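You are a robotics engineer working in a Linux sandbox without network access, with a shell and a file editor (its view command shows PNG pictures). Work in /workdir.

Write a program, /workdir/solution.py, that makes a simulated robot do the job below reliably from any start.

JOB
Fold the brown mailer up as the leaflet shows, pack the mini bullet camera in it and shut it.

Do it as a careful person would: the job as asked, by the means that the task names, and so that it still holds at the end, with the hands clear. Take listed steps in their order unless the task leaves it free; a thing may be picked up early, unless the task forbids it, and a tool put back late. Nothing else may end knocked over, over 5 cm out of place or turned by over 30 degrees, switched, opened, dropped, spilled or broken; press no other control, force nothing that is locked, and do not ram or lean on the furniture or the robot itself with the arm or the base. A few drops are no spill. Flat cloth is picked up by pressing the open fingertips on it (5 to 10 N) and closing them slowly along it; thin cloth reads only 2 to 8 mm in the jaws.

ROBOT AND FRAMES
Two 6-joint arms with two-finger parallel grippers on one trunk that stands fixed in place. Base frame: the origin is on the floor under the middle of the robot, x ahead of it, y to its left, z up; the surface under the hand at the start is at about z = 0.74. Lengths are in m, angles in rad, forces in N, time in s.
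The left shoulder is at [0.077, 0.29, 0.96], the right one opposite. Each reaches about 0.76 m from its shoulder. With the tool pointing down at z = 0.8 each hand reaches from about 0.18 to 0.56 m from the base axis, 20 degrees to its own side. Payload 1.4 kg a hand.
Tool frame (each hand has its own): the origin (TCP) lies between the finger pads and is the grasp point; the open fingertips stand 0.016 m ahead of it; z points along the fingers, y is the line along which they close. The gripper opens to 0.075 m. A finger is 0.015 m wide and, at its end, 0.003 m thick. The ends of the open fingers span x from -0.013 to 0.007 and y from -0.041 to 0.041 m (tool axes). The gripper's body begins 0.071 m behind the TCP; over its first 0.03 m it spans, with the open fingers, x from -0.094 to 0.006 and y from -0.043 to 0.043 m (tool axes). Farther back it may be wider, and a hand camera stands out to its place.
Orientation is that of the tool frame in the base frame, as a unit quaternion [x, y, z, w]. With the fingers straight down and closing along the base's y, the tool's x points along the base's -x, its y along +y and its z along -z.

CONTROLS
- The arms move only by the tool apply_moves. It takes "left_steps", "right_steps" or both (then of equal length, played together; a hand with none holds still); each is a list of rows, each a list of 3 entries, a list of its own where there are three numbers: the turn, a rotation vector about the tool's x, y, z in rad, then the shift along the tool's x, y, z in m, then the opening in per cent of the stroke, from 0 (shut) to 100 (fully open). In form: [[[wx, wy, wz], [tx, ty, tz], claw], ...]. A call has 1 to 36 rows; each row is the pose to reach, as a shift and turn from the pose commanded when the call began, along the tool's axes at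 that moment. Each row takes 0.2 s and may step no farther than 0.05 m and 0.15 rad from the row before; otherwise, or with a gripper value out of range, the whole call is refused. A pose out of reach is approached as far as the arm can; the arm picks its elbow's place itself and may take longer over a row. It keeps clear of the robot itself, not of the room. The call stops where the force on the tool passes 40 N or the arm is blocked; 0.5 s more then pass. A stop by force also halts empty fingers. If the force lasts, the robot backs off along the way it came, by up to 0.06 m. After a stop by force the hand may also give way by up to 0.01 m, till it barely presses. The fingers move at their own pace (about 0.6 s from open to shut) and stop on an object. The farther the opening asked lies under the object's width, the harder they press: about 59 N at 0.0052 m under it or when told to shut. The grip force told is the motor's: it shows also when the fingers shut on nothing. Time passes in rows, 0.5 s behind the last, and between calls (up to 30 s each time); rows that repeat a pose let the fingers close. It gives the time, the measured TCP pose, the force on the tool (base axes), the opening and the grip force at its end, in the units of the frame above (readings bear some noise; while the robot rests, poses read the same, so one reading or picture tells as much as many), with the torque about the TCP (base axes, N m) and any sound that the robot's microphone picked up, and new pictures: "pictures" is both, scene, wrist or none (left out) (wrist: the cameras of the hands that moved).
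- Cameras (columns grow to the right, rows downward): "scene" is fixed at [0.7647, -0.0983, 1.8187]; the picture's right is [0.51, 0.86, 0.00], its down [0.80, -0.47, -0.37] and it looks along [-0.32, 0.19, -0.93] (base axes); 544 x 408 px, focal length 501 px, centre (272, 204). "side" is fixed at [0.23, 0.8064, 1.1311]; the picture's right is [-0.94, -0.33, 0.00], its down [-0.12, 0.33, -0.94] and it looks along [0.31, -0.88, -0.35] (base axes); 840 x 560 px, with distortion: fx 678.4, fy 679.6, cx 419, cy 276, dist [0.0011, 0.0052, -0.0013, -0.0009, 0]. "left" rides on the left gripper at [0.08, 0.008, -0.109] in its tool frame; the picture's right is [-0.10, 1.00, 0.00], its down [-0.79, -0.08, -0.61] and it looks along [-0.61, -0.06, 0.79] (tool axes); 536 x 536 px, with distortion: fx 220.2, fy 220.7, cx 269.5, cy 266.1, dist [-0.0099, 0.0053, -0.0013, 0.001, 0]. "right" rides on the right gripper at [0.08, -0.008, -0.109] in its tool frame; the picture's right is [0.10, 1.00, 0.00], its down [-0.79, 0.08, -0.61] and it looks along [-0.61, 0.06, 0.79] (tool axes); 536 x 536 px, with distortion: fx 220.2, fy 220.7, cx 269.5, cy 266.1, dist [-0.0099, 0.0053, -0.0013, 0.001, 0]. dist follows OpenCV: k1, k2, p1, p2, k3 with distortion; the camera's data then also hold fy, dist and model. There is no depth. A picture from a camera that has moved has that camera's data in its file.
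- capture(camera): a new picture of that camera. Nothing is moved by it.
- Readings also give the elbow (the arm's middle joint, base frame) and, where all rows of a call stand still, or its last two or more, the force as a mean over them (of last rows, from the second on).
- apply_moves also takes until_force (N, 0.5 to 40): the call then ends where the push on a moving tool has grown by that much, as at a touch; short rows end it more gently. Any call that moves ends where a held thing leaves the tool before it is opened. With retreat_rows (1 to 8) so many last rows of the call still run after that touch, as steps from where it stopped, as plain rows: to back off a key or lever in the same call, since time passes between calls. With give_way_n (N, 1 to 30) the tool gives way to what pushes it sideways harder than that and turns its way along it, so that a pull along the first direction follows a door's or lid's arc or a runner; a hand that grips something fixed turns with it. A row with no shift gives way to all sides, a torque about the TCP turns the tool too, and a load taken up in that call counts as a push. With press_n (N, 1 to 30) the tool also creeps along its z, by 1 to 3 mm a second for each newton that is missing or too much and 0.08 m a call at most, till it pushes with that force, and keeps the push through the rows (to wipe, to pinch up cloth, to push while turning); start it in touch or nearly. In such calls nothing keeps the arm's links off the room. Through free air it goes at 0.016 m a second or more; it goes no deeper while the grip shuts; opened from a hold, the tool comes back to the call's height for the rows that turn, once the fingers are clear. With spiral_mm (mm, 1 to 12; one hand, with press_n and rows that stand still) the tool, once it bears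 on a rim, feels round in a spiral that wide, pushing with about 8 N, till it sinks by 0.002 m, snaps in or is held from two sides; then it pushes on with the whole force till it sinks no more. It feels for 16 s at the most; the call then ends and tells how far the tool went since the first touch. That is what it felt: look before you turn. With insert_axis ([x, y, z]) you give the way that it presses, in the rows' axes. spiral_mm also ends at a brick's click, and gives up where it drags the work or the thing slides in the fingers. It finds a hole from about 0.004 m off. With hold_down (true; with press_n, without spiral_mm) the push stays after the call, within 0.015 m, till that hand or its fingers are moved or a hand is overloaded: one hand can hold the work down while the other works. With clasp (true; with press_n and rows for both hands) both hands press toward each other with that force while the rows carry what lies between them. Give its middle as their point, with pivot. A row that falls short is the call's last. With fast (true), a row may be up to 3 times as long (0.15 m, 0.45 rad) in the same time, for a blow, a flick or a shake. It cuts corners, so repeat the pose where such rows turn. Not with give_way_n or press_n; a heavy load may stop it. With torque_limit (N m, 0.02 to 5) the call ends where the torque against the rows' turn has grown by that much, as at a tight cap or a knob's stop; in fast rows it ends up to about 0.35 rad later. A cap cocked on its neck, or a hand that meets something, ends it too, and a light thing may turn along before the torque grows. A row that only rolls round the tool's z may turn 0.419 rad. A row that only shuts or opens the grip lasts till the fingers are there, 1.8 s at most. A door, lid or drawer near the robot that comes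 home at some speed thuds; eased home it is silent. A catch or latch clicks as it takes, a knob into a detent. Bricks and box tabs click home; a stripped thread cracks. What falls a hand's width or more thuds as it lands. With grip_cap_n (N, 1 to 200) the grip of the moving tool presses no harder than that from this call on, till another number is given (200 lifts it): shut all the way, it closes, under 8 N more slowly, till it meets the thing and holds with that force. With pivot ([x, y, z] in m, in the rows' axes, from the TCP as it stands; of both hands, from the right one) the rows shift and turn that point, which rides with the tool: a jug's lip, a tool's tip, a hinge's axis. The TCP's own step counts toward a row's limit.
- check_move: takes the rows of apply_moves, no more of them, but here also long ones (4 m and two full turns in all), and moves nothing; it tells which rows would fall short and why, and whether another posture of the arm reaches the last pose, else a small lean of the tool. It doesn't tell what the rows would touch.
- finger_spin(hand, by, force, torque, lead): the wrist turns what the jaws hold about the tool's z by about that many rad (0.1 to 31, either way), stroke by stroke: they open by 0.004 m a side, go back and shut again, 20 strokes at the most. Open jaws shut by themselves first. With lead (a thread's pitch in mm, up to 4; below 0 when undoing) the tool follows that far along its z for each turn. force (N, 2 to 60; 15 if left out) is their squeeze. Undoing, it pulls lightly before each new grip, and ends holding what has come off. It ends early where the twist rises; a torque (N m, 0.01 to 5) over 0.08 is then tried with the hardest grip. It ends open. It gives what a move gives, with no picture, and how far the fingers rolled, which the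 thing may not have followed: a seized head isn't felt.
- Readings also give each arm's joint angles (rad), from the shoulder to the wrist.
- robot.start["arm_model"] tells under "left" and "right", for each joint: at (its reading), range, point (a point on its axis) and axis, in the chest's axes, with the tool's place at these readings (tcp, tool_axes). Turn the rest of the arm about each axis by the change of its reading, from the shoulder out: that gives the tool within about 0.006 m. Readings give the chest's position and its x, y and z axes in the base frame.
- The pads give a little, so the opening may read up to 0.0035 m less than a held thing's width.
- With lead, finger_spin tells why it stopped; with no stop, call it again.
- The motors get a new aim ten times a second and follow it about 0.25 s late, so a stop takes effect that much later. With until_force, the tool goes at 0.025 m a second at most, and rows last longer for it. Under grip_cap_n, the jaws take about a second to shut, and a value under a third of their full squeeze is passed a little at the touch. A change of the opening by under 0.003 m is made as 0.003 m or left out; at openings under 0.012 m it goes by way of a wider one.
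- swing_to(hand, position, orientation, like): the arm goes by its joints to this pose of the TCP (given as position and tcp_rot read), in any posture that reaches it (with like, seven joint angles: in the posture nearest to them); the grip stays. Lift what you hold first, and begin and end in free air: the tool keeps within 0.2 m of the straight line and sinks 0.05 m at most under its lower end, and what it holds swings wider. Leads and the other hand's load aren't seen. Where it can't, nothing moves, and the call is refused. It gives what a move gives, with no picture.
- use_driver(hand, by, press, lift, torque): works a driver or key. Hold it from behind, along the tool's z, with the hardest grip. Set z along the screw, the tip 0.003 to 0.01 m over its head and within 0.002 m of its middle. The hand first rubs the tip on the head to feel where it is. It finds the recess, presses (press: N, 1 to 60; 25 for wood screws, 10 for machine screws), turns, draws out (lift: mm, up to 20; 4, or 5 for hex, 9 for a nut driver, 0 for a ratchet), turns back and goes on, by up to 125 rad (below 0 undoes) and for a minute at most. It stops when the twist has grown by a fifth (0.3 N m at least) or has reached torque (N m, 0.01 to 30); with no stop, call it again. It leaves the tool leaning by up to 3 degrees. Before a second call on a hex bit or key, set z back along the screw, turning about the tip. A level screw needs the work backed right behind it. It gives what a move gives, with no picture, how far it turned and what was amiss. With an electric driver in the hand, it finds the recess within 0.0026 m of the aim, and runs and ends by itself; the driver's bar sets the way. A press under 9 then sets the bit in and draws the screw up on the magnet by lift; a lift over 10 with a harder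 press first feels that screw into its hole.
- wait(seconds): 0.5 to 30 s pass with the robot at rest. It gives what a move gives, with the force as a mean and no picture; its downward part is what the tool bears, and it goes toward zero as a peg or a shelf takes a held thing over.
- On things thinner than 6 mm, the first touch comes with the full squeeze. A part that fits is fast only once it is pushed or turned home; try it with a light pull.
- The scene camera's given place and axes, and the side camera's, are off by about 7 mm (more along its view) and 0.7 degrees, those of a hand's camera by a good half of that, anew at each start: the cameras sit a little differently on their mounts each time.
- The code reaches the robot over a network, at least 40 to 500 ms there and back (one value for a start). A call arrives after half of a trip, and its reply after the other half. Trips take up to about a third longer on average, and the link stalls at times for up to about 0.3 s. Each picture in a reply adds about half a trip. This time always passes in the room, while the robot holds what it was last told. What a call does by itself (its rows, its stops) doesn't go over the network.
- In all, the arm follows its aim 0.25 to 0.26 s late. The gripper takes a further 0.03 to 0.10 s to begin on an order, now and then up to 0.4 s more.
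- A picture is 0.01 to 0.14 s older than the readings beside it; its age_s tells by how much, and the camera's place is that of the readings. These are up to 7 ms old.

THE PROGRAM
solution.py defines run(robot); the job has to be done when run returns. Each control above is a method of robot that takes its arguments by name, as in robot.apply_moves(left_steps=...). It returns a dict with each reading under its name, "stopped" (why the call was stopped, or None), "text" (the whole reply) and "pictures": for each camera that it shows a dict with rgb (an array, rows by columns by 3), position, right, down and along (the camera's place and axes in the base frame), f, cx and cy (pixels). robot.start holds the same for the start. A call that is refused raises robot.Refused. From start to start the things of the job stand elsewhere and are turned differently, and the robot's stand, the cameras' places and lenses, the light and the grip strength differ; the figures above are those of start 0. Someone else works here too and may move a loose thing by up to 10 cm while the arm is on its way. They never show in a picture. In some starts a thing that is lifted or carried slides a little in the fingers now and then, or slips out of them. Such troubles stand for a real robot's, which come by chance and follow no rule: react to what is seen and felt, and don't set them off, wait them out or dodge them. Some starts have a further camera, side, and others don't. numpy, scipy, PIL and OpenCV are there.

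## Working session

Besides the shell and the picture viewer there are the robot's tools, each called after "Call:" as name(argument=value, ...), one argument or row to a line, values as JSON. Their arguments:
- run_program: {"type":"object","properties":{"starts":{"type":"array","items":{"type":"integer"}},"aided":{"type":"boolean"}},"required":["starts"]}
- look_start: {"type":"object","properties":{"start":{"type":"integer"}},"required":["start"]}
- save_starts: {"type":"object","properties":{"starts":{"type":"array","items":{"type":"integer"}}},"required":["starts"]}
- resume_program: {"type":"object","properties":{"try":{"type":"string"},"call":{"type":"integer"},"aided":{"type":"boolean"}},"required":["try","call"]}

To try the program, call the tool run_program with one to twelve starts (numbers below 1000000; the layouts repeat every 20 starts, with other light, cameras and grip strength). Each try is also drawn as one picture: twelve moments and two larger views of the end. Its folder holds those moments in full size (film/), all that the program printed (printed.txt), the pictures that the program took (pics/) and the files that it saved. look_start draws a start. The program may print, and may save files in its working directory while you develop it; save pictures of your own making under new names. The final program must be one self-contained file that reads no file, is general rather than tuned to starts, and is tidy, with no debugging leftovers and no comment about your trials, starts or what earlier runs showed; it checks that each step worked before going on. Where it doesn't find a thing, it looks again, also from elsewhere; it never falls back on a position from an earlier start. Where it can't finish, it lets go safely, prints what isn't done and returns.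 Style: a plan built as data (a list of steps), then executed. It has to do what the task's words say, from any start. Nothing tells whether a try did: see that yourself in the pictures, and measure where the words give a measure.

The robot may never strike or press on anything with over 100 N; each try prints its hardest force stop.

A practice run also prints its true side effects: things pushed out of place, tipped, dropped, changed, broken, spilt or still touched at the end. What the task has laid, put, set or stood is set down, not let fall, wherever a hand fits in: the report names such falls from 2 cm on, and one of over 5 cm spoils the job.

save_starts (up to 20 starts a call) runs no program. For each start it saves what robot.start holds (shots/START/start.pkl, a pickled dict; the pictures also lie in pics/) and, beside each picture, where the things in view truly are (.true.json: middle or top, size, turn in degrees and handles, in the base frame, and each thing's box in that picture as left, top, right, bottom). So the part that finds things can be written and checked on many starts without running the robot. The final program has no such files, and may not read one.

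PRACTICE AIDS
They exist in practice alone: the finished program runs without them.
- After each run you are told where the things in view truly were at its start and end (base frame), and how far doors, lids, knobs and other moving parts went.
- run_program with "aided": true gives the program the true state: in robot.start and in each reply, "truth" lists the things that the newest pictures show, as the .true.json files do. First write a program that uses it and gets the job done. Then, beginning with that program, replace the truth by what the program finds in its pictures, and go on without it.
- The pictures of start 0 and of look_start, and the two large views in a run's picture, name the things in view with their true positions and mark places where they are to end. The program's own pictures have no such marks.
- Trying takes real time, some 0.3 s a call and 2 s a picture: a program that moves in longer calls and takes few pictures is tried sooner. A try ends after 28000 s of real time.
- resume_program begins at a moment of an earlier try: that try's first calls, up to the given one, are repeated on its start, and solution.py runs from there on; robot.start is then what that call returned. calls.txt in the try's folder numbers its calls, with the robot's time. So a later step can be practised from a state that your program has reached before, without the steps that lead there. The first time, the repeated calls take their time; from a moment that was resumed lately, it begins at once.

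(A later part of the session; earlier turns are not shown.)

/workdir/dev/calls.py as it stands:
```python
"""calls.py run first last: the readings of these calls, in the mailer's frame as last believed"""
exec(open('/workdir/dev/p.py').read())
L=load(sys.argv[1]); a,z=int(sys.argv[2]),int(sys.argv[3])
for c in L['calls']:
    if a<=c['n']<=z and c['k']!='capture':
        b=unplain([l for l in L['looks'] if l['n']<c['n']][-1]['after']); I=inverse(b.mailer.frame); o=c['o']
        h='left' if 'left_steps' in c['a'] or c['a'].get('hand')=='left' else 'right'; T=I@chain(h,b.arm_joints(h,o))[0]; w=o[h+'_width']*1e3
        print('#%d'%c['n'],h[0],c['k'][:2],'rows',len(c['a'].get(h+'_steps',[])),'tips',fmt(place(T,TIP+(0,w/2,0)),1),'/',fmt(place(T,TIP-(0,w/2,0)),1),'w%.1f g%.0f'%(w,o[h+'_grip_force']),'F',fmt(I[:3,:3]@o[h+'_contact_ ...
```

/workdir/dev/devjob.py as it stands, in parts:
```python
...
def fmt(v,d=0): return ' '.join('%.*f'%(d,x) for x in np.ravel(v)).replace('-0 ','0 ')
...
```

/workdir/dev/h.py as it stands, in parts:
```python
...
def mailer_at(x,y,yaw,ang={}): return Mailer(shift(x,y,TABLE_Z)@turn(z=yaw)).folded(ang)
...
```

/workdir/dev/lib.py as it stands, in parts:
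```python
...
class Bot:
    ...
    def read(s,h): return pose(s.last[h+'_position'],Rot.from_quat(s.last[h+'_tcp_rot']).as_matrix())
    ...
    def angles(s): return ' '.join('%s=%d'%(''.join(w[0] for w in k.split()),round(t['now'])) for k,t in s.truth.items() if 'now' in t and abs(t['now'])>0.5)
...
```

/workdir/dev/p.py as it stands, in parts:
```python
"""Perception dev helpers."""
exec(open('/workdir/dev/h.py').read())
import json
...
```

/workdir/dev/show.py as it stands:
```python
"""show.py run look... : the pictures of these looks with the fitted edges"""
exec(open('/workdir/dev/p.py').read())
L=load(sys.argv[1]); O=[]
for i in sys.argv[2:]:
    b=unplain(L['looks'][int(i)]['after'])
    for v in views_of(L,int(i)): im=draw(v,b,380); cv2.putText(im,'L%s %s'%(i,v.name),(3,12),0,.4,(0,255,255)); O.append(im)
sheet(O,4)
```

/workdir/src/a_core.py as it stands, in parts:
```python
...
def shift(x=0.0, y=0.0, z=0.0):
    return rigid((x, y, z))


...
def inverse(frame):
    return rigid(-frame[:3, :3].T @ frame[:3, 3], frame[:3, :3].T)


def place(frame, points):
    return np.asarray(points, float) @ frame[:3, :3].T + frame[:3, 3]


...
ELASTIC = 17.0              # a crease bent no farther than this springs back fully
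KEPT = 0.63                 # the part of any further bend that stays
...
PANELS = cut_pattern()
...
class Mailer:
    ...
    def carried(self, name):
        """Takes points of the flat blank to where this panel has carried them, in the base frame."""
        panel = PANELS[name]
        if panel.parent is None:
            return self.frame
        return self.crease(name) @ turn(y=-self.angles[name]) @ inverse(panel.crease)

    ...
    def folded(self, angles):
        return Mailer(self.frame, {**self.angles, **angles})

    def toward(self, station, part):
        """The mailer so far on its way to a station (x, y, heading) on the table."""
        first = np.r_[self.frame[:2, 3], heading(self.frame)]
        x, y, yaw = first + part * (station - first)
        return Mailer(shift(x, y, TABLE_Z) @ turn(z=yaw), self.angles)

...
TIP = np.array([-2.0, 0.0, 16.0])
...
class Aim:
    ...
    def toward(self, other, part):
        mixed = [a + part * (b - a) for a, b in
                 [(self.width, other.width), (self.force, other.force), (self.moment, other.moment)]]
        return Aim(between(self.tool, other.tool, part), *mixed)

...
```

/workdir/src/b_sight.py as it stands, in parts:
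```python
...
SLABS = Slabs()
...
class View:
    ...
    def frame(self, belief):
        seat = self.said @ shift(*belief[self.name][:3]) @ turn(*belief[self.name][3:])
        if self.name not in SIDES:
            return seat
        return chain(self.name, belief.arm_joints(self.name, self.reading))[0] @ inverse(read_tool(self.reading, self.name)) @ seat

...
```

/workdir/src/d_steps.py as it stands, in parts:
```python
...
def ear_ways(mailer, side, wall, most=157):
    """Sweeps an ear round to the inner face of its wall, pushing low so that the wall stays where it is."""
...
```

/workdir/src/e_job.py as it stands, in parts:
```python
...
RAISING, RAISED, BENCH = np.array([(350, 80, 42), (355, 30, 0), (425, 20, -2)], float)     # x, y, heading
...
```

Call:
run_program(
  starts=[2,3,7,9],
  aided=true,
)

```text
start 2: the program ran to its end; ended at 632 s after 463 calls; force stops 0; side effects: none; picture: runs/066_start2/film.png
truly, at the start (base frame, m): brown mailer middle [0.272, 0.145, 0.741], turned -101.0 degrees; mini bullet camera middle [0.378, -0.123, 0.761], turned -137.0 degrees; brown mailer inside top [0.276, 0.144, 0.743], turned -101.0 degrees; brown mailer left outer wall middle [0.295, 0.265, 0.741], turned to -0.0 degrees (shut 90.0, open 0.0); brown mailer left wall top middle [0.301, 0.297, 0.741], turned to 0.0 degrees (shut 90.0, open 0.0); brown mailer left back ear middle [0.373, 0.241, 0.741], turned to 0.0 degrees (shut 90.0, open 0.0); brown mailer left inner wall middle [0.307, 0.328, 0.741], turned to 0.0 degrees (shut 90.0, open 0.0); brown mailer left front ear middle [0.213, 0.272, 0.741], turned to -0.0 degrees (shut 90.0, open 0.0); brown mailer back wall middle [0.354, 0.13, 0.741], turned to -0.0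 degrees (shut 90.0, open 0.0); brown mailer front wall middle [0.191, 0.161, 0.741], turned to 0.0 degrees (shut 90.0, open 0.0); brown mailer left lid wing middle [0.453, 0.216, 0.741], turned to 0.0 degrees (shut 90.0, open 0.0); brown mailer lid middle [0.433, 0.114, 0.741], turned to -0.0 degrees (shut 90.0, open 0.0); brown mailer right back ear middle [0.331, 0.018, 0.741], turned to 0.0 degrees (shut 90.0, open 0.0); brown mailer right outer wall middle [0.249, 0.025, 0.741], turned to -0.0 degrees (shut 90.0, open 0.0); brown mailer right front ear middle [0.17, 0.049, 0.741], turned to -0.0 degrees (shut 90.0, open 0.0); brown mailer tuck flap middle [0.51, 0.1, 0.741], turned to -0.0 degrees (shut 90.0, open 0.0)
truly, at the end (base frame, m): brown mailer middle [0.441, 0.043, 0.741], turned -105.0 degrees; mini bullet camera middle [0.409, -0.41, 0.761], turned 180.0 degrees; brown mailer inside top [0.445, 0.042, 0.743], turned -105.0 degrees; brown mailer left wall top middle [0.475, 0.169, 0.789], turned to 48.1 degrees (shut 90.0, open 0.0); brown mailer left inner wall middle [0.469, 0.145, 0.807], turned to 51.6 degrees (shut 90.0, open 0.0); brown mailer left front ear middle [0.43, 0.142, 0.773], turned to 81.6 degrees (shut 90.0, open 0.0); brown mailer right inner wall middle [0.393, -0.138, 0.743], turned to 0.0 degrees (shut 90.0, open 0.0); brown mailer left outer wall middle [0.47, 0.151, 0.764], turned to 49.4 degrees (shut 90.0, open 0.0); brown mailer right wall top middle [0.401, -0.107, 0.742], turned to -0.0 degrees (shut 90.0, open 0.0); brown mailer right lid wing middle [0.508, -0.082, 0.844], turned to -1.5 degrees (shut 90.0, open 0.0); brown mailer left back ear middle [0.506, 0.12, 0.776], turned to 86.4 degrees (shut 90.0, open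 0.0); brown mailer left lid wing middle [0.556, 0.118, 0.846], turned to 15.3 degrees (shut 90.0, open 0.0); brown mailer right outer wall middle [0.41, -0.076, 0.742], turned to 0.7 degrees (shut 90.0, open 0.0); brown mailer right back ear middle [0.458, -0.064, 0.775], turned to 68.6 degrees (shut 90.0, open 0.0); brown mailer front wall middle [0.384, 0.058, 0.77], turned to 78.9 degrees (shut 90.0, open 0.0); brown mailer right front ear middle [0.382, -0.039, 0.773], turned to 80.8 degrees (shut 90.0, open 0.0)
truly, parts that move: brown mailer left outer wall turns from 90 (shut) to 0 (open) degrees: -0 at the start, -2.2 to 90.4 on the way, 49.4 at the end; brown mailer left wall top turns from 90 (shut) to 0 (open) degrees: 0 at the start, 0 to 88.1 on the way, 48.1 at the end; brown mailer left back ear turns from 90 (shut) to 0 (open) degrees: 0 at the start, 0 to 157.1 on the way, 86.4 at the end; brown mailer left inner wall turns from 90 (shut) to 0 (open) degrees: 0 at the start, 0 to 97.3 on the way, 51.6 at the end; brown mailer left front ear turns from 90 (shut) to 0 (open) degrees: -0 at the start, -31.2 to 148.4 on the way, 81.6 at the end; brown mailer back wall turns from 90 (shut) to 0 (open) degrees: -0 at the start, -0.2 to 129.9 on the way, 68 at the end; brown mailer front wall turns from 90 (shut) to 0 (open) degrees: 0 at the start, 0 to 148 on the way, 78.9 at the end; brown mailer left lid wing turns from 90 (shut) to 0 (open) degrees: 0 at the start, -14.7 to 58.3 on the way, 15.3 at the end
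lift the front wall: the left arm was stopped: stopped in row 4 (left hand): the arm was blocked (hand on something outside); the commanded pose is now the measured one
left ['roll the left side over its ears']

start 3: the program ran to its end; ended at 471 s after 331 calls; force stops 0; side effects: none; picture: runs/066_start3/film.png
truly, at the start (base frame, m): brown mailer middle [0.38, 0.175, 0.741], turned -63.0 degrees; mini bullet camera middle [0.518, -0.122, 0.761], turned 93.0 degrees; brown mailer inside top [0.383, 0.177, 0.743], turned -63.0 degrees; brown mailer left outer wall middle [0.323, 0.283, 0.741], turned to -0.0 degrees (shut 90.0, open 0.0); brown mailer left wall top middle [0.308, 0.312, 0.741], turned to 0.0 degrees (shut 90.0, open 0.0); brown mailer left front ear middle [0.255, 0.238, 0.741], turned to -0.0 degrees (shut 90.0, open 0.0); brown mailer left inner wall middle [0.294, 0.34, 0.741], turned to 0.0 degrees (shut 90.0, open 0.0); brown mailer left back ear middle [0.4, 0.313, 0.741], turned to 0.0 degrees (shut 90.0, open 0.0); brown mailer front wall middle [0.306, 0.137, 0.741], turned to 0.0 degrees (shut 90.0, open 0.0); brown mailer back wall middle [0.454, 0.213, 0.741], turned to -0.0 degrees (shut 90.0, open 0.0); brown mailer left lid wing middle [0.479, 0.343, 0.741], turned to 0.0 degrees (shut 90.0, open 0.0); brown mailer lid middle [0.526, 0.251, 0.741], turned to -0.0 degrees (shut 90.0, open 0.0); brown mailer right front ear middle [0.36, 0.036, 0.741], turned to -0.0 degrees (shut 90.0, open 0.0); brown mailer right outer wall middle [0.436, 0.066, 0.741], turned to -0.0 degrees (shut 90.0, open 0.0); brown mailer right back ear middle [0.505, 0.112, 0.741], turned to 0.0 degrees (shut 90.0, open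 0.0); brown mailer right wall top middle [0.451, 0.037, 0.741], turned to 0.0 degrees (shut 90.0, open 0.0)
truly, at the end (base frame, m): brown mailer middle [0.41, 0.009, 0.741], turned -95.0 degrees; mini bullet camera middle [0.424, -0.414, 0.761], turned 2.0 degrees; brown mailer inside top [0.414, 0.008, 0.743], turned -95.0 degrees; brown mailer left inner wall middle [0.426, 0.195, 0.742], turned to -0.0 degrees (shut 90.0, open 0.0); brown mailer right inner wall middle [0.394, -0.177, 0.742], turned to 0.0 degrees (shut 90.0, open 0.0); brown mailer left wall top middle [0.423, 0.163, 0.742], turned to 1.0 degrees (shut 90.0, open 0.0); brown mailer right wall top middle [0.396, -0.146, 0.742], turned to -0.0 degrees (shut 90.0, open 0.0); brown mailer left front ear middle [0.383, 0.104, 0.772], turned to 82.9 degrees (shut 90.0, open 0.0); brown mailer left outer wall middle [0.42, 0.131, 0.742], turned to 0.0 degrees (shut 90.0, open 0.0); brown mailer right outer wall middle [0.399, -0.113, 0.742], turned to 0.0 degrees (shut 90.0, open 0.0); brown mailer right front ear middle [0.366, -0.083, 0.772], turned to 76.5 degrees (shut 90.0, open 0.0); brown mailer right lid wing middle [0.516, -0.104, 0.834], turned to 0.0 degrees (shut 90.0, open 0.0); brown mailer right back ear middle [0.469, -0.11, 0.765], turned to 0.8 degrees (shut 90.0, open 0.0); brown mailer left back ear middle [0.467, 0.096, 0.778], turned to 85.8 degrees (shut 90.0, open 0.0); brown mailer left lid wing middle [0.534, 0.101, 0.833], turned to -0.9 degrees (shut 90.0, open 0.0); brown mailer front wall middle [0.351, 0.014, 0.77], turned to 81.0 degrees (shut 90.0, open 0.0)
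truly, parts that move: brown mailer left outer wall turns from 90 (shut) to 0 (open) degrees: -0 at the start, -2.3 to 3.1 on the way, 0 at the end; brown mailer left wall top turns from 90 (shut) to 0 (open) degrees: 0 at the start, 0 to 1.9 on the way, 1 at the end; brown mailer left front ear turns from 90 (shut) to 0 (open) degrees: -0 at the start, -31.2 to 150.5 on the way, 82.9 at the end; brown mailer left inner wall turns from 90 (shut) to 0 (open) degrees: 0 at the start, 0 to 0 on the way, -0 at the end; brown mailer left back ear turns from 90 (shut) to 0 (open) degrees: 0 at the start, 0 to 157.6 on the way, 85.8 at the end; brown mailer front wall turns from 90 (shut) to 0 (open) degrees: 0 at the start, 0 to 148 on the way, 81 at the end; brown mailer back wall turns from 90 (shut) to 0 (open) degrees: -0 at the start, -0 to 129.6 on the way, 56.6 at the end; brown mailer left lid wing turns from 90 (shut) to 0 (open) degrees: 0 at the start, -14.8 to 0.5 on the way, -0.9 at the end
left ['fold the right back ear in']

start 7: the program ran to its end; ended at 89 s after 47 calls; force stops 1, the hardest at 42 N; side effects: mailer back is still touched; picture: runs/066_start7/film.png
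truly, at the start (base frame, m): brown mailer middle [0.422, 0.157, 0.741], turned -58.0 degrees; mini bullet camera middle [0.467, -0.106, 0.761], turned 98.0 degrees; brown mailer inside top [0.426, 0.159, 0.743], turned -58.0 degrees; brown mailer left outer wall middle [0.358, 0.261, 0.741], turned to -0.0 degrees (shut 90.0, open 0.0); brown mailer left wall top middle [0.341, 0.288, 0.741], turned to 0.0 degrees (shut 90.0, open 0.0); brown mailer left front ear middle [0.293, 0.21, 0.741], turned to -0.0 degrees (shut 90.0, open 0.0); brown mailer left inner wall middle [0.324, 0.315, 0.741], turned to 0.0 degrees (shut 90.0, open 0.0); brown mailer left back ear middle [0.432, 0.296, 0.741], turned to 0.0 degrees (shut 90.0, open 0.0); brown mailer front wall middle [0.352, 0.113, 0.741], turned to 0.0 degrees (shut 90.0, open 0.0); brown mailer back wall middle [0.493, 0.2, 0.741], turned to -0.0 degrees (shut 90.0, open 0.0); brown mailer left lid wing middle [0.508, 0.331, 0.741], turned to 0.0 degrees (shut 90.0, open 0.0); brown mailer lid middle [0.562, 0.243, 0.741], turned to -0.0 degrees (shut 90.0, open 0.0); brown mailer right outer wall middle [0.487, 0.052, 0.741], turned to -0.0 degrees (shut 90.0, open 0.0); brown mailer right front ear middle [0.413, 0.017, 0.741], turned to -0.0 degrees (shut 90.0, open 0.0); brown mailer right back ear middle [0.551, 0.103, 0.741], turned to 0.0 degrees (shut 90.0, open 0.0); brown mailer right wall top middle [0.504, 0.025, 0.741], turned to 0.0 degrees (shut 90.0, open 0.0)
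truly, at the end (base frame, m): brown mailer middle [0.423, 0.156, 0.742], turned -60.0 degrees; mini bullet camera middle [0.425, -0.411, 0.761], turned 1.0 degrees; brown mailer inside top [0.427, 0.158, 0.743], turned -60.0 degrees; brown mailer left back ear middle [0.438, 0.294, 0.751], turned to 23.0 degrees (shut 90.0, open 0.0); brown mailer left outer wall middle [0.362, 0.262, 0.742], turned to 0.0 degrees (shut 90.0, open 0.0); brown mailer left wall top middle [0.345, 0.29, 0.742], turned to -0.0 degrees (shut 90.0, open 0.0); brown mailer left lid wing middle [0.514, 0.328, 0.742], turned to 0.3 degrees (shut 90.0, open 0.0); brown mailer left inner wall middle [0.329, 0.317, 0.742], turned to -0.0 degrees (shut 90.0, open 0.0); brown mailer back wall middle [0.495, 0.198, 0.741], turned to -0.0 degrees (shut 90.0, open 0.0); brown mailer lid middle [0.565, 0.239, 0.742], turned to 0.0 degrees (shut 90.0, open 0.0); brown mailer left front ear middle [0.296, 0.213, 0.742], turned to 0.0 degrees (shut 90.0, open 0.0); brown mailer front wall middle [0.352, 0.114, 0.742], turned to -0.0 degrees (shut 90.0, open 0.0); brown mailer tuck flap middle [0.633, 0.278, 0.742], turned to -0.0 degrees (shut 90.0, open 0.0); brown mailer right back ear middle [0.551, 0.099, 0.742], turned to 0.0 degrees (shut 90.0, open 0.0); brown mailer right lid wing middle [0.618, 0.15, 0.742], turned to 0.0 degrees (shut 90.0, open 0.0); brown mailer right outer wall middle [0.485, 0.05, 0.742], turned to 0.0 degrees (shut 90.0, open 0.0)
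truly, parts that move: brown mailer left outer wall turns from 90 (shut) to 0 (open) degrees: -0 at the start, -0 to -0 on the way, 0 at the end; brown mailer left wall top turns from 90 (shut) to 0 (open) degrees: 0 at the start, 0 to 0 on the way, -0 at the end; brown mailer left front ear turns from 90 (shut) to 0 (open) degrees: -0 at the start, -0 to -0 on the way, 0 at the end; brown mailer left inner wall turns from 90 (shut) to 0 (open) degrees: 0 at the start, 0 to 0 on the way, -0 at the end; brown mailer left back ear turns from 90 (shut) to 0 (open) degrees: 0 at the start, 0 to 26.7 on the way, 23 at the end; brown mailer front wall turns from 90 (shut) to 0 (open) degrees: 0 at the start, 0 to 0 on the way, -0 at the end; brown mailer back wall turns from 90 (shut) to 0 (open) degrees: -0 at the start, -0 to -0 on the way, -0 at the end; brown mailer left lid wing turns from 90 (shut) to 0 (open) degrees: 0 at the start, 0 to 0.3 on the way, 0.3 at the end
lift the left back ear: the left arm was stopped: stopped in row 36 (left hand): the force on the tool passed its limit at 42 N (the readings are from after the stop); the commanded pose is now the measured one
exception at step 2

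start 9: the program ran to its end; ended at 69 s after 36 calls; force stops 0; side effects: mailer left back ear is still touched; picture: runs/066_start9/film.png
truly, at the start (base frame, m): brown mailer middle [0.405, 0.043, 0.741], turned -63.0 degrees; mini bullet camera middle [0.512, -0.253, 0.761], turned 73.0 degrees; brown mailer inside top [0.409, 0.045, 0.743], turned -63.0 degrees; brown mailer left front ear middle [0.281, 0.108, 0.741], turned to -0.0 degrees (shut 90.0, open 0.0); brown mailer left outer wall middle [0.351, 0.153, 0.741], turned to -0.0 degrees (shut 90.0, open 0.0); brown mailer left wall top middle [0.336, 0.182, 0.741], turned to 0.0 degrees (shut 90.0, open 0.0); brown mailer left inner wall middle [0.322, 0.21, 0.741], turned to 0.0 degrees (shut 90.0, open 0.0); brown mailer front wall middle [0.331, 0.006, 0.741], turned to 0.0 degrees (shut 90.0, open 0.0); brown mailer right front ear middle [0.383, -0.095, 0.741], turned to -0.0 degrees (shut 90.0, open 0.0); brown mailer left back ear middle [0.428, 0.181, 0.741], turned to 0.0 degrees (shut 90.0, open 0.0); brown mailer back wall middle [0.48, 0.08, 0.741], turned to -0.0 degrees (shut 90.0, open 0.0); brown mailer right inner wall middle [0.489, -0.124, 0.741], turned to 0.0 degrees (shut 90.0, open 0.0); brown mailer right wall top middle [0.474, -0.096, 0.741], turned to 0.0 degrees (shut 90.0, open 0.0); brown mailer right outer wall middle [0.46, -0.067, 0.741], turned to -0.0 degrees (shut 90.0, open 0.0); brown mailer left lid wing middle [0.507, 0.209, 0.741], turned to 0.0 degrees (shut 90.0, open 0.0); brown mailer lid middle [0.552, 0.116, 0.741], turned to -0.0 degrees (shut 90.0, open 0.0)
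truly, at the end (base frame, m): brown mailer middle [0.403, 0.042, 0.742], turned -66.0 degrees; mini bullet camera middle [0.408, -0.415, 0.761], turned 0.0 degrees; brown mailer inside top [0.406, 0.043, 0.743], turned -66.0 degrees; brown mailer left back ear middle [0.432, 0.178, 0.741], turned to -0.0 degrees (shut 90.0, open 0.0); brown mailer left outer wall middle [0.354, 0.154, 0.742], turned to 0.0 degrees (shut 90.0, open 0.0); brown mailer left wall top middle [0.341, 0.184, 0.742], turned to -0.0 degrees (shut 90.0, open 0.0); brown mailer left inner wall middle [0.328, 0.213, 0.742], turned to -0.0 degrees (shut 90.0, open 0.0); brown mailer left lid wing middle [0.512, 0.202, 0.742], turned to 0.2 degrees (shut 90.0, open 0.0); brown mailer back wall middle [0.479, 0.075, 0.742], turned to 0.0 degrees (shut 90.0, open 0.0); brown mailer left front ear middle [0.282, 0.113, 0.742], turned to 0.0 degrees (shut 90.0, open 0.0); brown mailer lid middle [0.553, 0.108, 0.742], turned to 0.0 degrees (shut 90.0, open 0.0); brown mailer front wall middle [0.327, 0.008, 0.742], turned to -0.0 degrees (shut 90.0, open 0.0); brown mailer tuck flap middle [0.624, 0.139, 0.742], turned to -0.0 degrees (shut 90.0, open 0.0); brown mailer right back ear middle [0.523, -0.03, 0.742], turned to 0.0 degrees (shut 90.0, open 0.0); brown mailer right lid wing middle [0.595, 0.013, 0.742], turned to 0.0 degrees (shut 90.0, open 0.0); brown mailer right outer wall middle [0.452, -0.071, 0.742], turned to -0.0 degrees (shut 90.0, open 0.0)
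truly, parts that move: brown mailer left front ear turns from 90 (shut) to 0 (open) degrees: -0 at the start, -0 to -0 on the way, 0 at the end; brown mailer left outer wall turns from 90 (shut) to 0 (open) degrees: -0 at the start, -0 to -0 on the way, 0 at the end; brown mailer left wall top turns from 90 (shut) to 0 (open) degrees: 0 at the start, 0 to 0 on the way, -0 at the end; brown mailer left inner wall turns from 90 (shut) to 0 (open) degrees: 0 at the start, 0 to 0 on the way, -0 at the end; brown mailer front wall turns from 90 (shut) to 0 (open) degrees: 0 at the start, 0 to 0 on the way, -0 at the end; brown mailer right front ear turns from 90 (shut) to 0 (open) degrees: -0 at the start, -0 to -0 on the way, -0 at the end; brown mailer left back ear turns from 90 (shut) to 0 (open) degrees: 0 at the start, 0 to 45.4 on the way, -0 at the end; brown mailer back wall turns from 90 (shut) to 0 (open) degrees: -0 at the start, -0 to -0 on the way, 0 at the end
lift the left back ear: the left arm was stopped: stopped in row 6 (left hand): the arm was blocked; the commanded pose is now the measured one
exception at step 2
```

```bash
cd /workdir; cat > dev/brief.py <<'E'
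"""brief.py run [first step] [last step]: dev.txt without the looks that show nothing new"""
import sys,glob,re
a=int(sys.argv[2]) if len(sys.argv)>2 else 0; z=int(sys.argv[3]) if len(sys.argv)>3 else 99
for d in sorted(glob.glob('/workdir/runs/%s_start%s'%(*sys.argv[1].split('s'),'*')[:2])):
    print('==',d.split('/')[-1]); o=''; step=0; pose=None
    for l in open(d+'/dev.txt'):
        l=l.rstrip(); m=re.match(r'S(\d+) #(\d+)',l)
        if m:
            step=int(m[1])
            if a<=step<=z: o+='\nS%s#%s'%m.groups()
            continue
        if not a<=step<=z: continue
        m=re.match(r'  L(\d+) #(\d+) (\w+) q([\d.]+) (\d+)s \|(.*)@(\S+ \S+ \S+)( z\d+)? *(?:\| d (\S+ \S+ \S+))?(.*)',l)
        if m:
            p=[float(x) for x in m[7].split()]; moved=pose is None or max(abs(x-y) for x,y in zip(p,pose))>4
            extra=m[10].strip(); q=float(m[4])
            if m[6].strip() or moved or extra or q<.8 or m[8]:
                o+=' [L%s %s%s%s%s%s]'%(m[1],m[6].strip(),' @'+m[7] if moved else '',m[8] or '',' q%.2f'%q if q<.8 else '',' ERR '+extra if extra else '')
                if moved: pose=p
            continue
        if 'heard' in l: o+=' <%s>'%' '.join(re.findall('click|thud|crack',l)); continue
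        if '   stop #' in l: o+=' <%s %s>'%(l.split(':')[0].strip(),'left-tool' if 'left the tool' in l else 'force' if 'force' in l else 'blocked'); continue
        o+=' {%s}'%l.strip()[:110]
    print(o.strip())
E
python3 dev/brief.py 066
```

```text
== 066_start2
S0#0 {I0 item 390 -123 44 true 378 -123 761 -137}
S1#11 {I1 item 395 -119 44 true 378 -123 761 -137} {I2 item 421 -411 176 true 409 -410 761 180}
S2#23 [L3  @272 145 -11] [L4 lbe=30]
S3#43 [L6 lbe=49 @306 81 42]
S4#58 [L8 bw=33 lbe=70 @329 34 0] [L10 lbe=29 @396 28 -11]
S5#91 [L11 bw=68] <stop #103 blocked> {TROUBLE #103 Trouble('the left arm was stopped: stopped in row 4 (left hand): the arm was blocked (hand on som} [L12  @404 28 -14] [L13 bw=66] [L14 fw=17]
S6#127 [L18 fw=86 lfe=-12 rfe=-12 ERR rbe-3]
S7#172 [L20 bw=63 @416 22 -2] [L24 fw=69 lfe=-9 rfe=-9]
S8#216 [L26 fw=86 lfe=3 ERR fw-13 lfe+78] [L28 lfe=18 @421 4 -1] [L30 fw=78 lfe=82 ERR lfe+5]
S9#262 [L32 bw=56 lbe=86]
S10#276 [L34  ERR liw+3] [L35  ERR liw+4] [L36 rfe=81 ERR lwt-4 liw+4]
S11#307 [L37  ERR lwt-4 liw+5] [L38 bw=52 rbe=87 ERR lwt-4 liw+5]
S12#321 [L39  ERR lwt-4 liw+6] [L40 fw=87 ERR lwt-4 liw+3]
S13#333 [L42 bw=92 rbe=85] [L43  ERR lwt-3] [L44 bw=86 lfe=84 low=60 lwt=62 liw=51 llw=28 rbe=92 @409 -5 6 ERR lwt+15 liw+48 llw-3 rbe-5] [L45 fw=84 bw=68 lfe=82 low=46 lwt=48 liw=42 rbe=87 q0.77 ERR bw+18 l+13 low+6 lwt+9 liw+11 rbe+6] [L46  ERR lwt-3] [L47 low=38 @417 -46 8 ERR lwt-7 liw+4] [L49 fw=83 bw=62 @420 22 -2] [L51 bw=90 low=36] [L52 llw=7 ERR l+3 liw-4 llw+14] [L53 fw=87 bw=84 lfe=83 lbe=82 low=49 lwt=57 liw=49 rbe=81 @425 34 -6 ERR lbe+6 lwt+11 liw-12 rbe+5] [L54 lwt=47 liw=41 llw=16 rbe=79 ERR liw+9] [L55 fw=79 lfe=82 lbe=86 liw=52 rbe=71 rlw=-2 @441 44 -15 z743 ERR fw+3 lwt-13 liw+13 rbe+4] {END ['roll the left side over its ears']}
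== 066_start3
S0#0 {I0 item 524 -122 92 true 518 -122 761 93}
S1#13 {I1 item 522 -128 92 true 518 -122 761 93} {I2 item 417 -411 0 true 424 -414 761 2}
S2#25 [L3  @380 175 27] [L4 lbe=17] [L6 lbe=24 @383 167 27]
S3#62 [L8 lbe=49 @356 79 42]
S4#77 [L10 bw=31 lbe=70 @337 34 1] [L12 lbe=28 @411 27 -9]
S5#109 [L13 bw=68] [L14 fw=9 bw=60 @406 26 -8] [L16 fw=20]
S6#144 [L20 fw=86 lfe=-12 rfe=-12]
S7#183 [L22  ERR rbe-4] [L23  ERR rbe-3] [L24 fw=68 lfe=-8 rfe=-8]
S8#209 [L26 fw=86 lfe=20 @410 8 -5 ERR fw-20 lfe+19] [L28 fw=78 lfe=83]
S9#241 [L30 bw=55 lbe=86]
S10#255 [L34 fw=81 rfe=76 ERR lbe+3]
S11#284 [L35  ERR lbe+4] [L36  ERR lbe+4] [L37  ERR lbe+4] [L38  ERR lbe+4] [L39  ERR lbe+4] [L40  ERR lbe+4] {END ['fold the right back ear in']}
== 066_start7
S0#0 {I0 item 469 -103 96 true 467 -106 761 98}
S1#11 {I1 item 472 -103 96 true 467 -106 761 98} {I2 item None true 382 -141 761 98} {I3 item 382 -140 96 true 382 -141 761 98} {I4 item 382 -137 100 true 382 -141 761 98} {I5 item 417 -420 0 true 425 -411 761 1}
S2#34 [L6  @422 157 32] <stop #46 force> {TROUBLE #46 Trouble('the left arm was stopped: stopped in row 36 (left hand): the force on the tool passed its} {st):} {File "solution.py", line 1730, in run} {left=execute(job,plan)} {File "solution.py", line 1608, in execute} {job.back_off()} {~~~~~~~~~~~~^^} {File "solution.py", line 1295, in back_off} {self.arms.move(side, [within_reach(side, goal) for goal in (free, free.drawn_back(25), free.drawn_back(50))], } {~~~~~~~~~~~~~~^^^^^^^^^^^^^^^^^^^^^^^^^^^^^^^^^^^^^^^^^^^^^^^^^^^^^^^^^^^^^^^^^^^^^^^^^^^^^^^^^^^^^^^^^^^^^^^^} {File "solution.py", line 1705, in move2} {move(side,path,*a,**k)} {~~~~^^^^^^^^^^^^^^^^^^} {File "solution.py", line 411, in move} {raise Trouble(f'the {side} arm was stopped: {stop or [l for l in self.reading["text"].splitlines()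 if "reach" } {<run_path>.Trouble: the left arm was stopped: ['left hand out of reach, approached as far as the arm can: row } {}
== 066_start9
S0#0 {I0 item 522 -250 64 true 512 -253 761 73}
S1#10 {I1 item 525 -251 72 true 512 -253 761 73} {I2 item 420 -417 0 true 408 -415 761 0}
S2#22 [L3  @405 43 27] <stop #35 blocked> {TROUBLE #35 Trouble('the left arm was stopped: stopped in row 6 (left hand): the arm was blocked; the commande} {st):} {File "solution.py", line 1730, in run} {left=execute(job,plan)} {File "solution.py", line 1608, in execute} {job.back_off()} {~~~~~~~~~~~~^^} {File "solution.py", line 1295, in back_off} {self.arms.move(side, [within_reach(side, goal) for goal in (free, free.drawn_back(25), free.drawn_back(50))], } {~~~~~~~~~~~~~~^^^^^^^^^^^^^^^^^^^^^^^^^^^^^^^^^^^^^^^^^^^^^^^^^^^^^^^^^^^^^^^^^^^^^^^^^^^^^^^^^^^^^^^^^^^^^^^^} {File "solution.py", line 1705, in move2} {move(side,path,*a,**k)} {~~~~^^^^^^^^^^^^^^^^^^} {File "solution.py", line 411, in move} {raise Trouble(f'the {side} arm was stopped: {stop or [l for l in self.reading["text"].splitlines() if "reach" } {<run_path>.Trouble: the left arm was stopped: ['left hand out of reach, approached as far as the arm can: row } {}
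```

```bash
cd /workdir && python3 dev/calls.py 066s3 284 300 | cut -c1-130; echo; python3 dev/calls.py 066s2 307 320| cut -c1-130; echo; python3 dev/calls.py 066s9 30 36 | cut -c1-130; grep -n "L3[4-6] " runs/066_start3/dev.txt; python3 dev/show.py 066s3 35
```

```text
#285 r ap rows 13 tips 93.9 -171.0 61.4 / 93.9 -171.0 61.4 w0.0 g0 F -4 1 -0 
#289 r ap rows 1 tips 90.5 -172.1 58.5 / 90.5 -172.1 58.5 w0.0 g0 F 2 0 1 
#290 r ap rows 9 tips 89.2 -126.8 16.8 / 89.2 -126.8 16.8 w0.0 g0 F 3 0 -1 
#291 r ap rows 18 tips 59.0 -54.1 32.2 / 59.0 -54.1 32.2 w0.0 g0 F -2 -1 1 
#292 r ap rows 2 tips 54.2 -57.9 29.6 / 54.2 -57.9 29.6 w0.0 g0 F -1 -1 -0 
#293 r ap rows 9 tips 20.7 -145.7 89.5 / 20.7 -145.7 89.5 w0.0 g0 F 3 1 -1 
#298 r ap rows 6 tips 93.9 -172.4 63.1 / 93.9 -172.4 63.1 w0.0 g0 F -2 -1 0 

#308 r ap rows 13 tips 93.7 -172.6 62.9 / 93.7 -172.6 62.9 w0.0 g31 F -4 1 0 
#312 r ap rows 1 tips 92.8 -171.7 61.6 / 92.8 -171.7 61.6 w0.0 g31 F -6 0 1 
#313 r ap rows 9 tips 90.3 -127.4 13.9 / 90.3 -127.4 13.9 w0.0 g31 F 4 1 -2 
#314 r ap rows 18 tips 57.2 -58.5 30.8 / 57.2 -58.5 30.8 w0.0 g31 F -3 -3 1 
#315 r ap rows 2 tips 55.3 -58.0 29.4 / 55.3 -58.0 29.4 w0.0 g31 F 0 -1 2 
#316 r ap rows 2 tips 52.1 -58.3 28.3 / 52.1 -58.3 28.3 w0.0 g31 F 2 1 -1 
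#317 r ap rows 9 tips 20.4 -146.3 90.2 / 20.4 -146.3 90.2 w0.0 g31 F 2 1 -1 

#30 l ap rows 4 tips 77.5 145.6 1.5 / 77.6 70.8 6.8 w75.0 g0 F -2 1 9 
#31 l ap rows 9 tips 72.0 155.8 -4.5 / 70.5 81.6 -4.4 w74.3 g0 F 1 -5 25 
#32 l ap rows 4 tips 70.6 154.2 -4.8 / 70.0 81.6 -4.9 w72.6 g7 F -2 0 31 
#33 l ap rows 36 tips 70.6 137.3 17.6 / 69.7 76.3 -2.6 w64.3 g7 F 1 1 27 
#34 l ap rows 36 tips 72.8 122.1 33.5 / 71.4 87.6 2.5 w46.5 g9 F -1 3 25 
#35 l ap rows 6 tips 74.4 133.0 42.8 / 70.5 105.1 11.9 w41.8 g0 F 1 -2 1 stopped in row 6 (left hand): the arm was blocked; the co
#36 l ap rows 13 tips 74.5 134.7 44.7 / 70.2 99.7 7.0 w51.6 g0 F -1 2 1 
46:  L34 #284 sslr q0.91 1s | fw=81 rfe=76 @410 9 -5 | d -1 -3 -0 lbe+3 
48:  L35 #288 ssr q0.95 0s |  @410 9 -5 | d -2 -3 -1 lbe+4 
49:  L36 #297 sslr q0.92 1s |  @410 9 -5 | d -2 -3 -1 lbe+4 
```

View /workdir/dev/m.png

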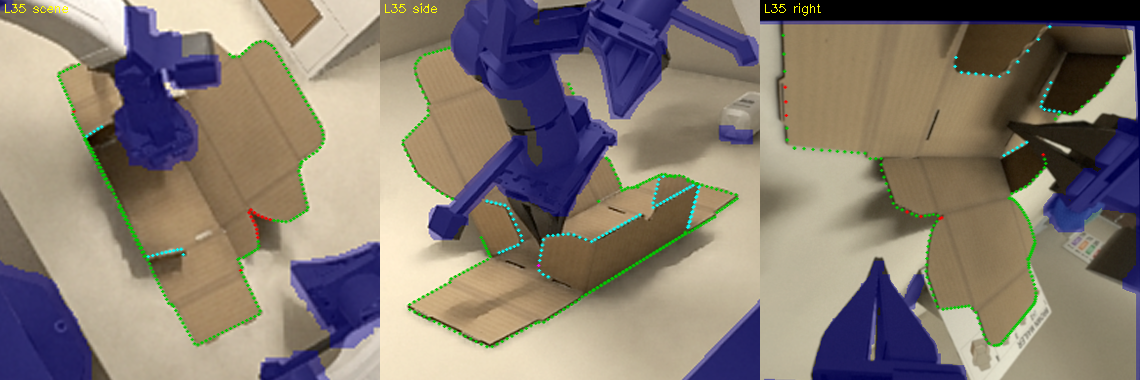

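```bash
cd /workdir && cat > dev/push.py <<'E'
exec(open('/workdir/dev/h.py').read())
from matplotlib.path import Path
E
cat > dev/push.py <<'E'
"""quasi-static: how far a path pushes a flap, given errors"""
exec(open('/workdir/dev/h.py').read())
DENSE=np.array([(np.interp(z,(-71,16),(xr,xt)),y*np.interp(z,(-71,16),(2,1)),z) for z in np.arange(16,-50,-1.5) for xt,xr in zip(np.linspace(5,-9,7),np.linspace(6,-60,7)) for y in(-3,0,3)])
def touches(m,name,pts):
    F=m.carried(name); p=place(inverse(F),pts); P=SLABS.planes[list(PANELS).index(name)]
    return np.any(np.all(p@P[:,:3].T+P[:,3]<0.3,axis=1))
def pushed(m,name,path,err=(0,0,0),walls=None,sub=5):
    a=m.angles[name]; rest=a; top=a; log=[]; G=[p.toward(q,(i+1)/sub) for p,q in zip(path,path[1:]) for i in range(sub)]
    for k,g in enumerate(G):
        pts=place(shift(*m.frame[:3,:3]@np.array(err,float))@g.tool,DENSE); st=lambda a:m.folded({name:a,**(walls(a) if walls else {})})
        if touches(st(a),name,pts):
            while a<175 and touches(st(a),name,pts): a+=1.5
        else:
            while a>rest and not touches(st(a-1.5),name,pts): a-=1.5
        top=max(top,a); rest=max(rest,KEPT*(top-ELASTIC))
        if k%sub==sub-1: log.append(round(a))
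    return log
E
cat > /tmp/t6.py <<'E'
exec(open('/workdir/dev/push.py').read())
m=mailer_at(*BENCH,{'front wall':80,'back wall':55}); name='right back ear'; I=inverse(m.frame)
w=ear_ways(m,'right','back',160); P=w['reach']+w['sweep']
print([fmt(place(I@g.tool,TIP)) for g in P[::2]])
for top in (55,72):
  for e in [(0,0,0),(4,0,0),(0,-4,0),(0,0,4),(0,0,-4),(4,-4,-3),(4,-4,3)]:
    print(top,e,pushed(m,name,P,e,lambda a:{'back wall':np.interp(a,(0,12,75,110),(55,top,top,55))}))
E
python3 /tmp/t6.py
```

```text
['104 -126 12', '84 -128 26', '69 -127 37', '55 -118 44', '46 -107 45', '40 -94 44', '38 -82 40', '42 -71 38', '48 -62 33']
55 (0, 0, 0) [0, 10, 21, 32, 42, 51, 62, 70, 81, 92, 102, 111, 122, 130, 141, 152, 160]
55 (4, 0, 0) [0, 4, 16, 27, 39, 48, 58, 69, 81, 92, 102, 114, 124, 135, 146, 156, 166]
55 (0, -4, 0) [0, 8, 16, 27, 38, 48, 57, 66, 75, 86, 94, 105, 116, 126, 136, 148, 159]
55 (0, 0, 4) [0, 10, 22, 33, 44, 52, 63, 72, 81, 92, 100, 110, 120, 129, 138, 148, 158]
55 (0, 0, -4) [0, 9, 20, 30, 39, 50, 60, 70, 81, 92, 102, 112, 123, 134, 144, 154, 165]
55 (4, -4, -3) [0, 2, 12, 22, 33, 44, 52, 63, 74, 86, 96, 108, 120, 132, 144, 156, 166]
55 (4, -4, 3) [0, 3, 15, 26, 36, 46, 56, 64, 75, 86, 94, 105, 117, 128, 140, 150, 162]
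72 (0, 0, 0) [0, 4, 10, 16, 28, 40, 52, 66, 80, 92, 102, 111, 122, 130, 141, 152, 160]
72 (4, 0, 0) [0, 2, 8, 12, 22, 36, 48, 63, 76, 92, 104, 114, 124, 135, 146, 156, 166]
72 (0, -4, 0) [0, 4, 9, 15, 26, 38, 48, 60, 72, 84, 94, 105, 116, 126, 136, 148, 159]
72 (0, 0, 4) [0, 4, 9, 16, 28, 42, 54, 66, 80, 92, 102, 110, 120, 129, 138, 148, 158]
72 (0, 0, -4) [0, 4, 9, 16, 27, 40, 51, 64, 78, 92, 102, 112, 123, 134, 144, 154, 165]
72 (4, -4, -3) [0, 2, 6, 12, 21, 33, 44, 54, 69, 84, 96, 108, 120, 132, 144, 156, 166]
72 (4, -4, 3) [0, 2, 6, 12, 20, 33, 45, 57, 70, 84, 96, 106, 117, 128, 140, 150, 162]
```

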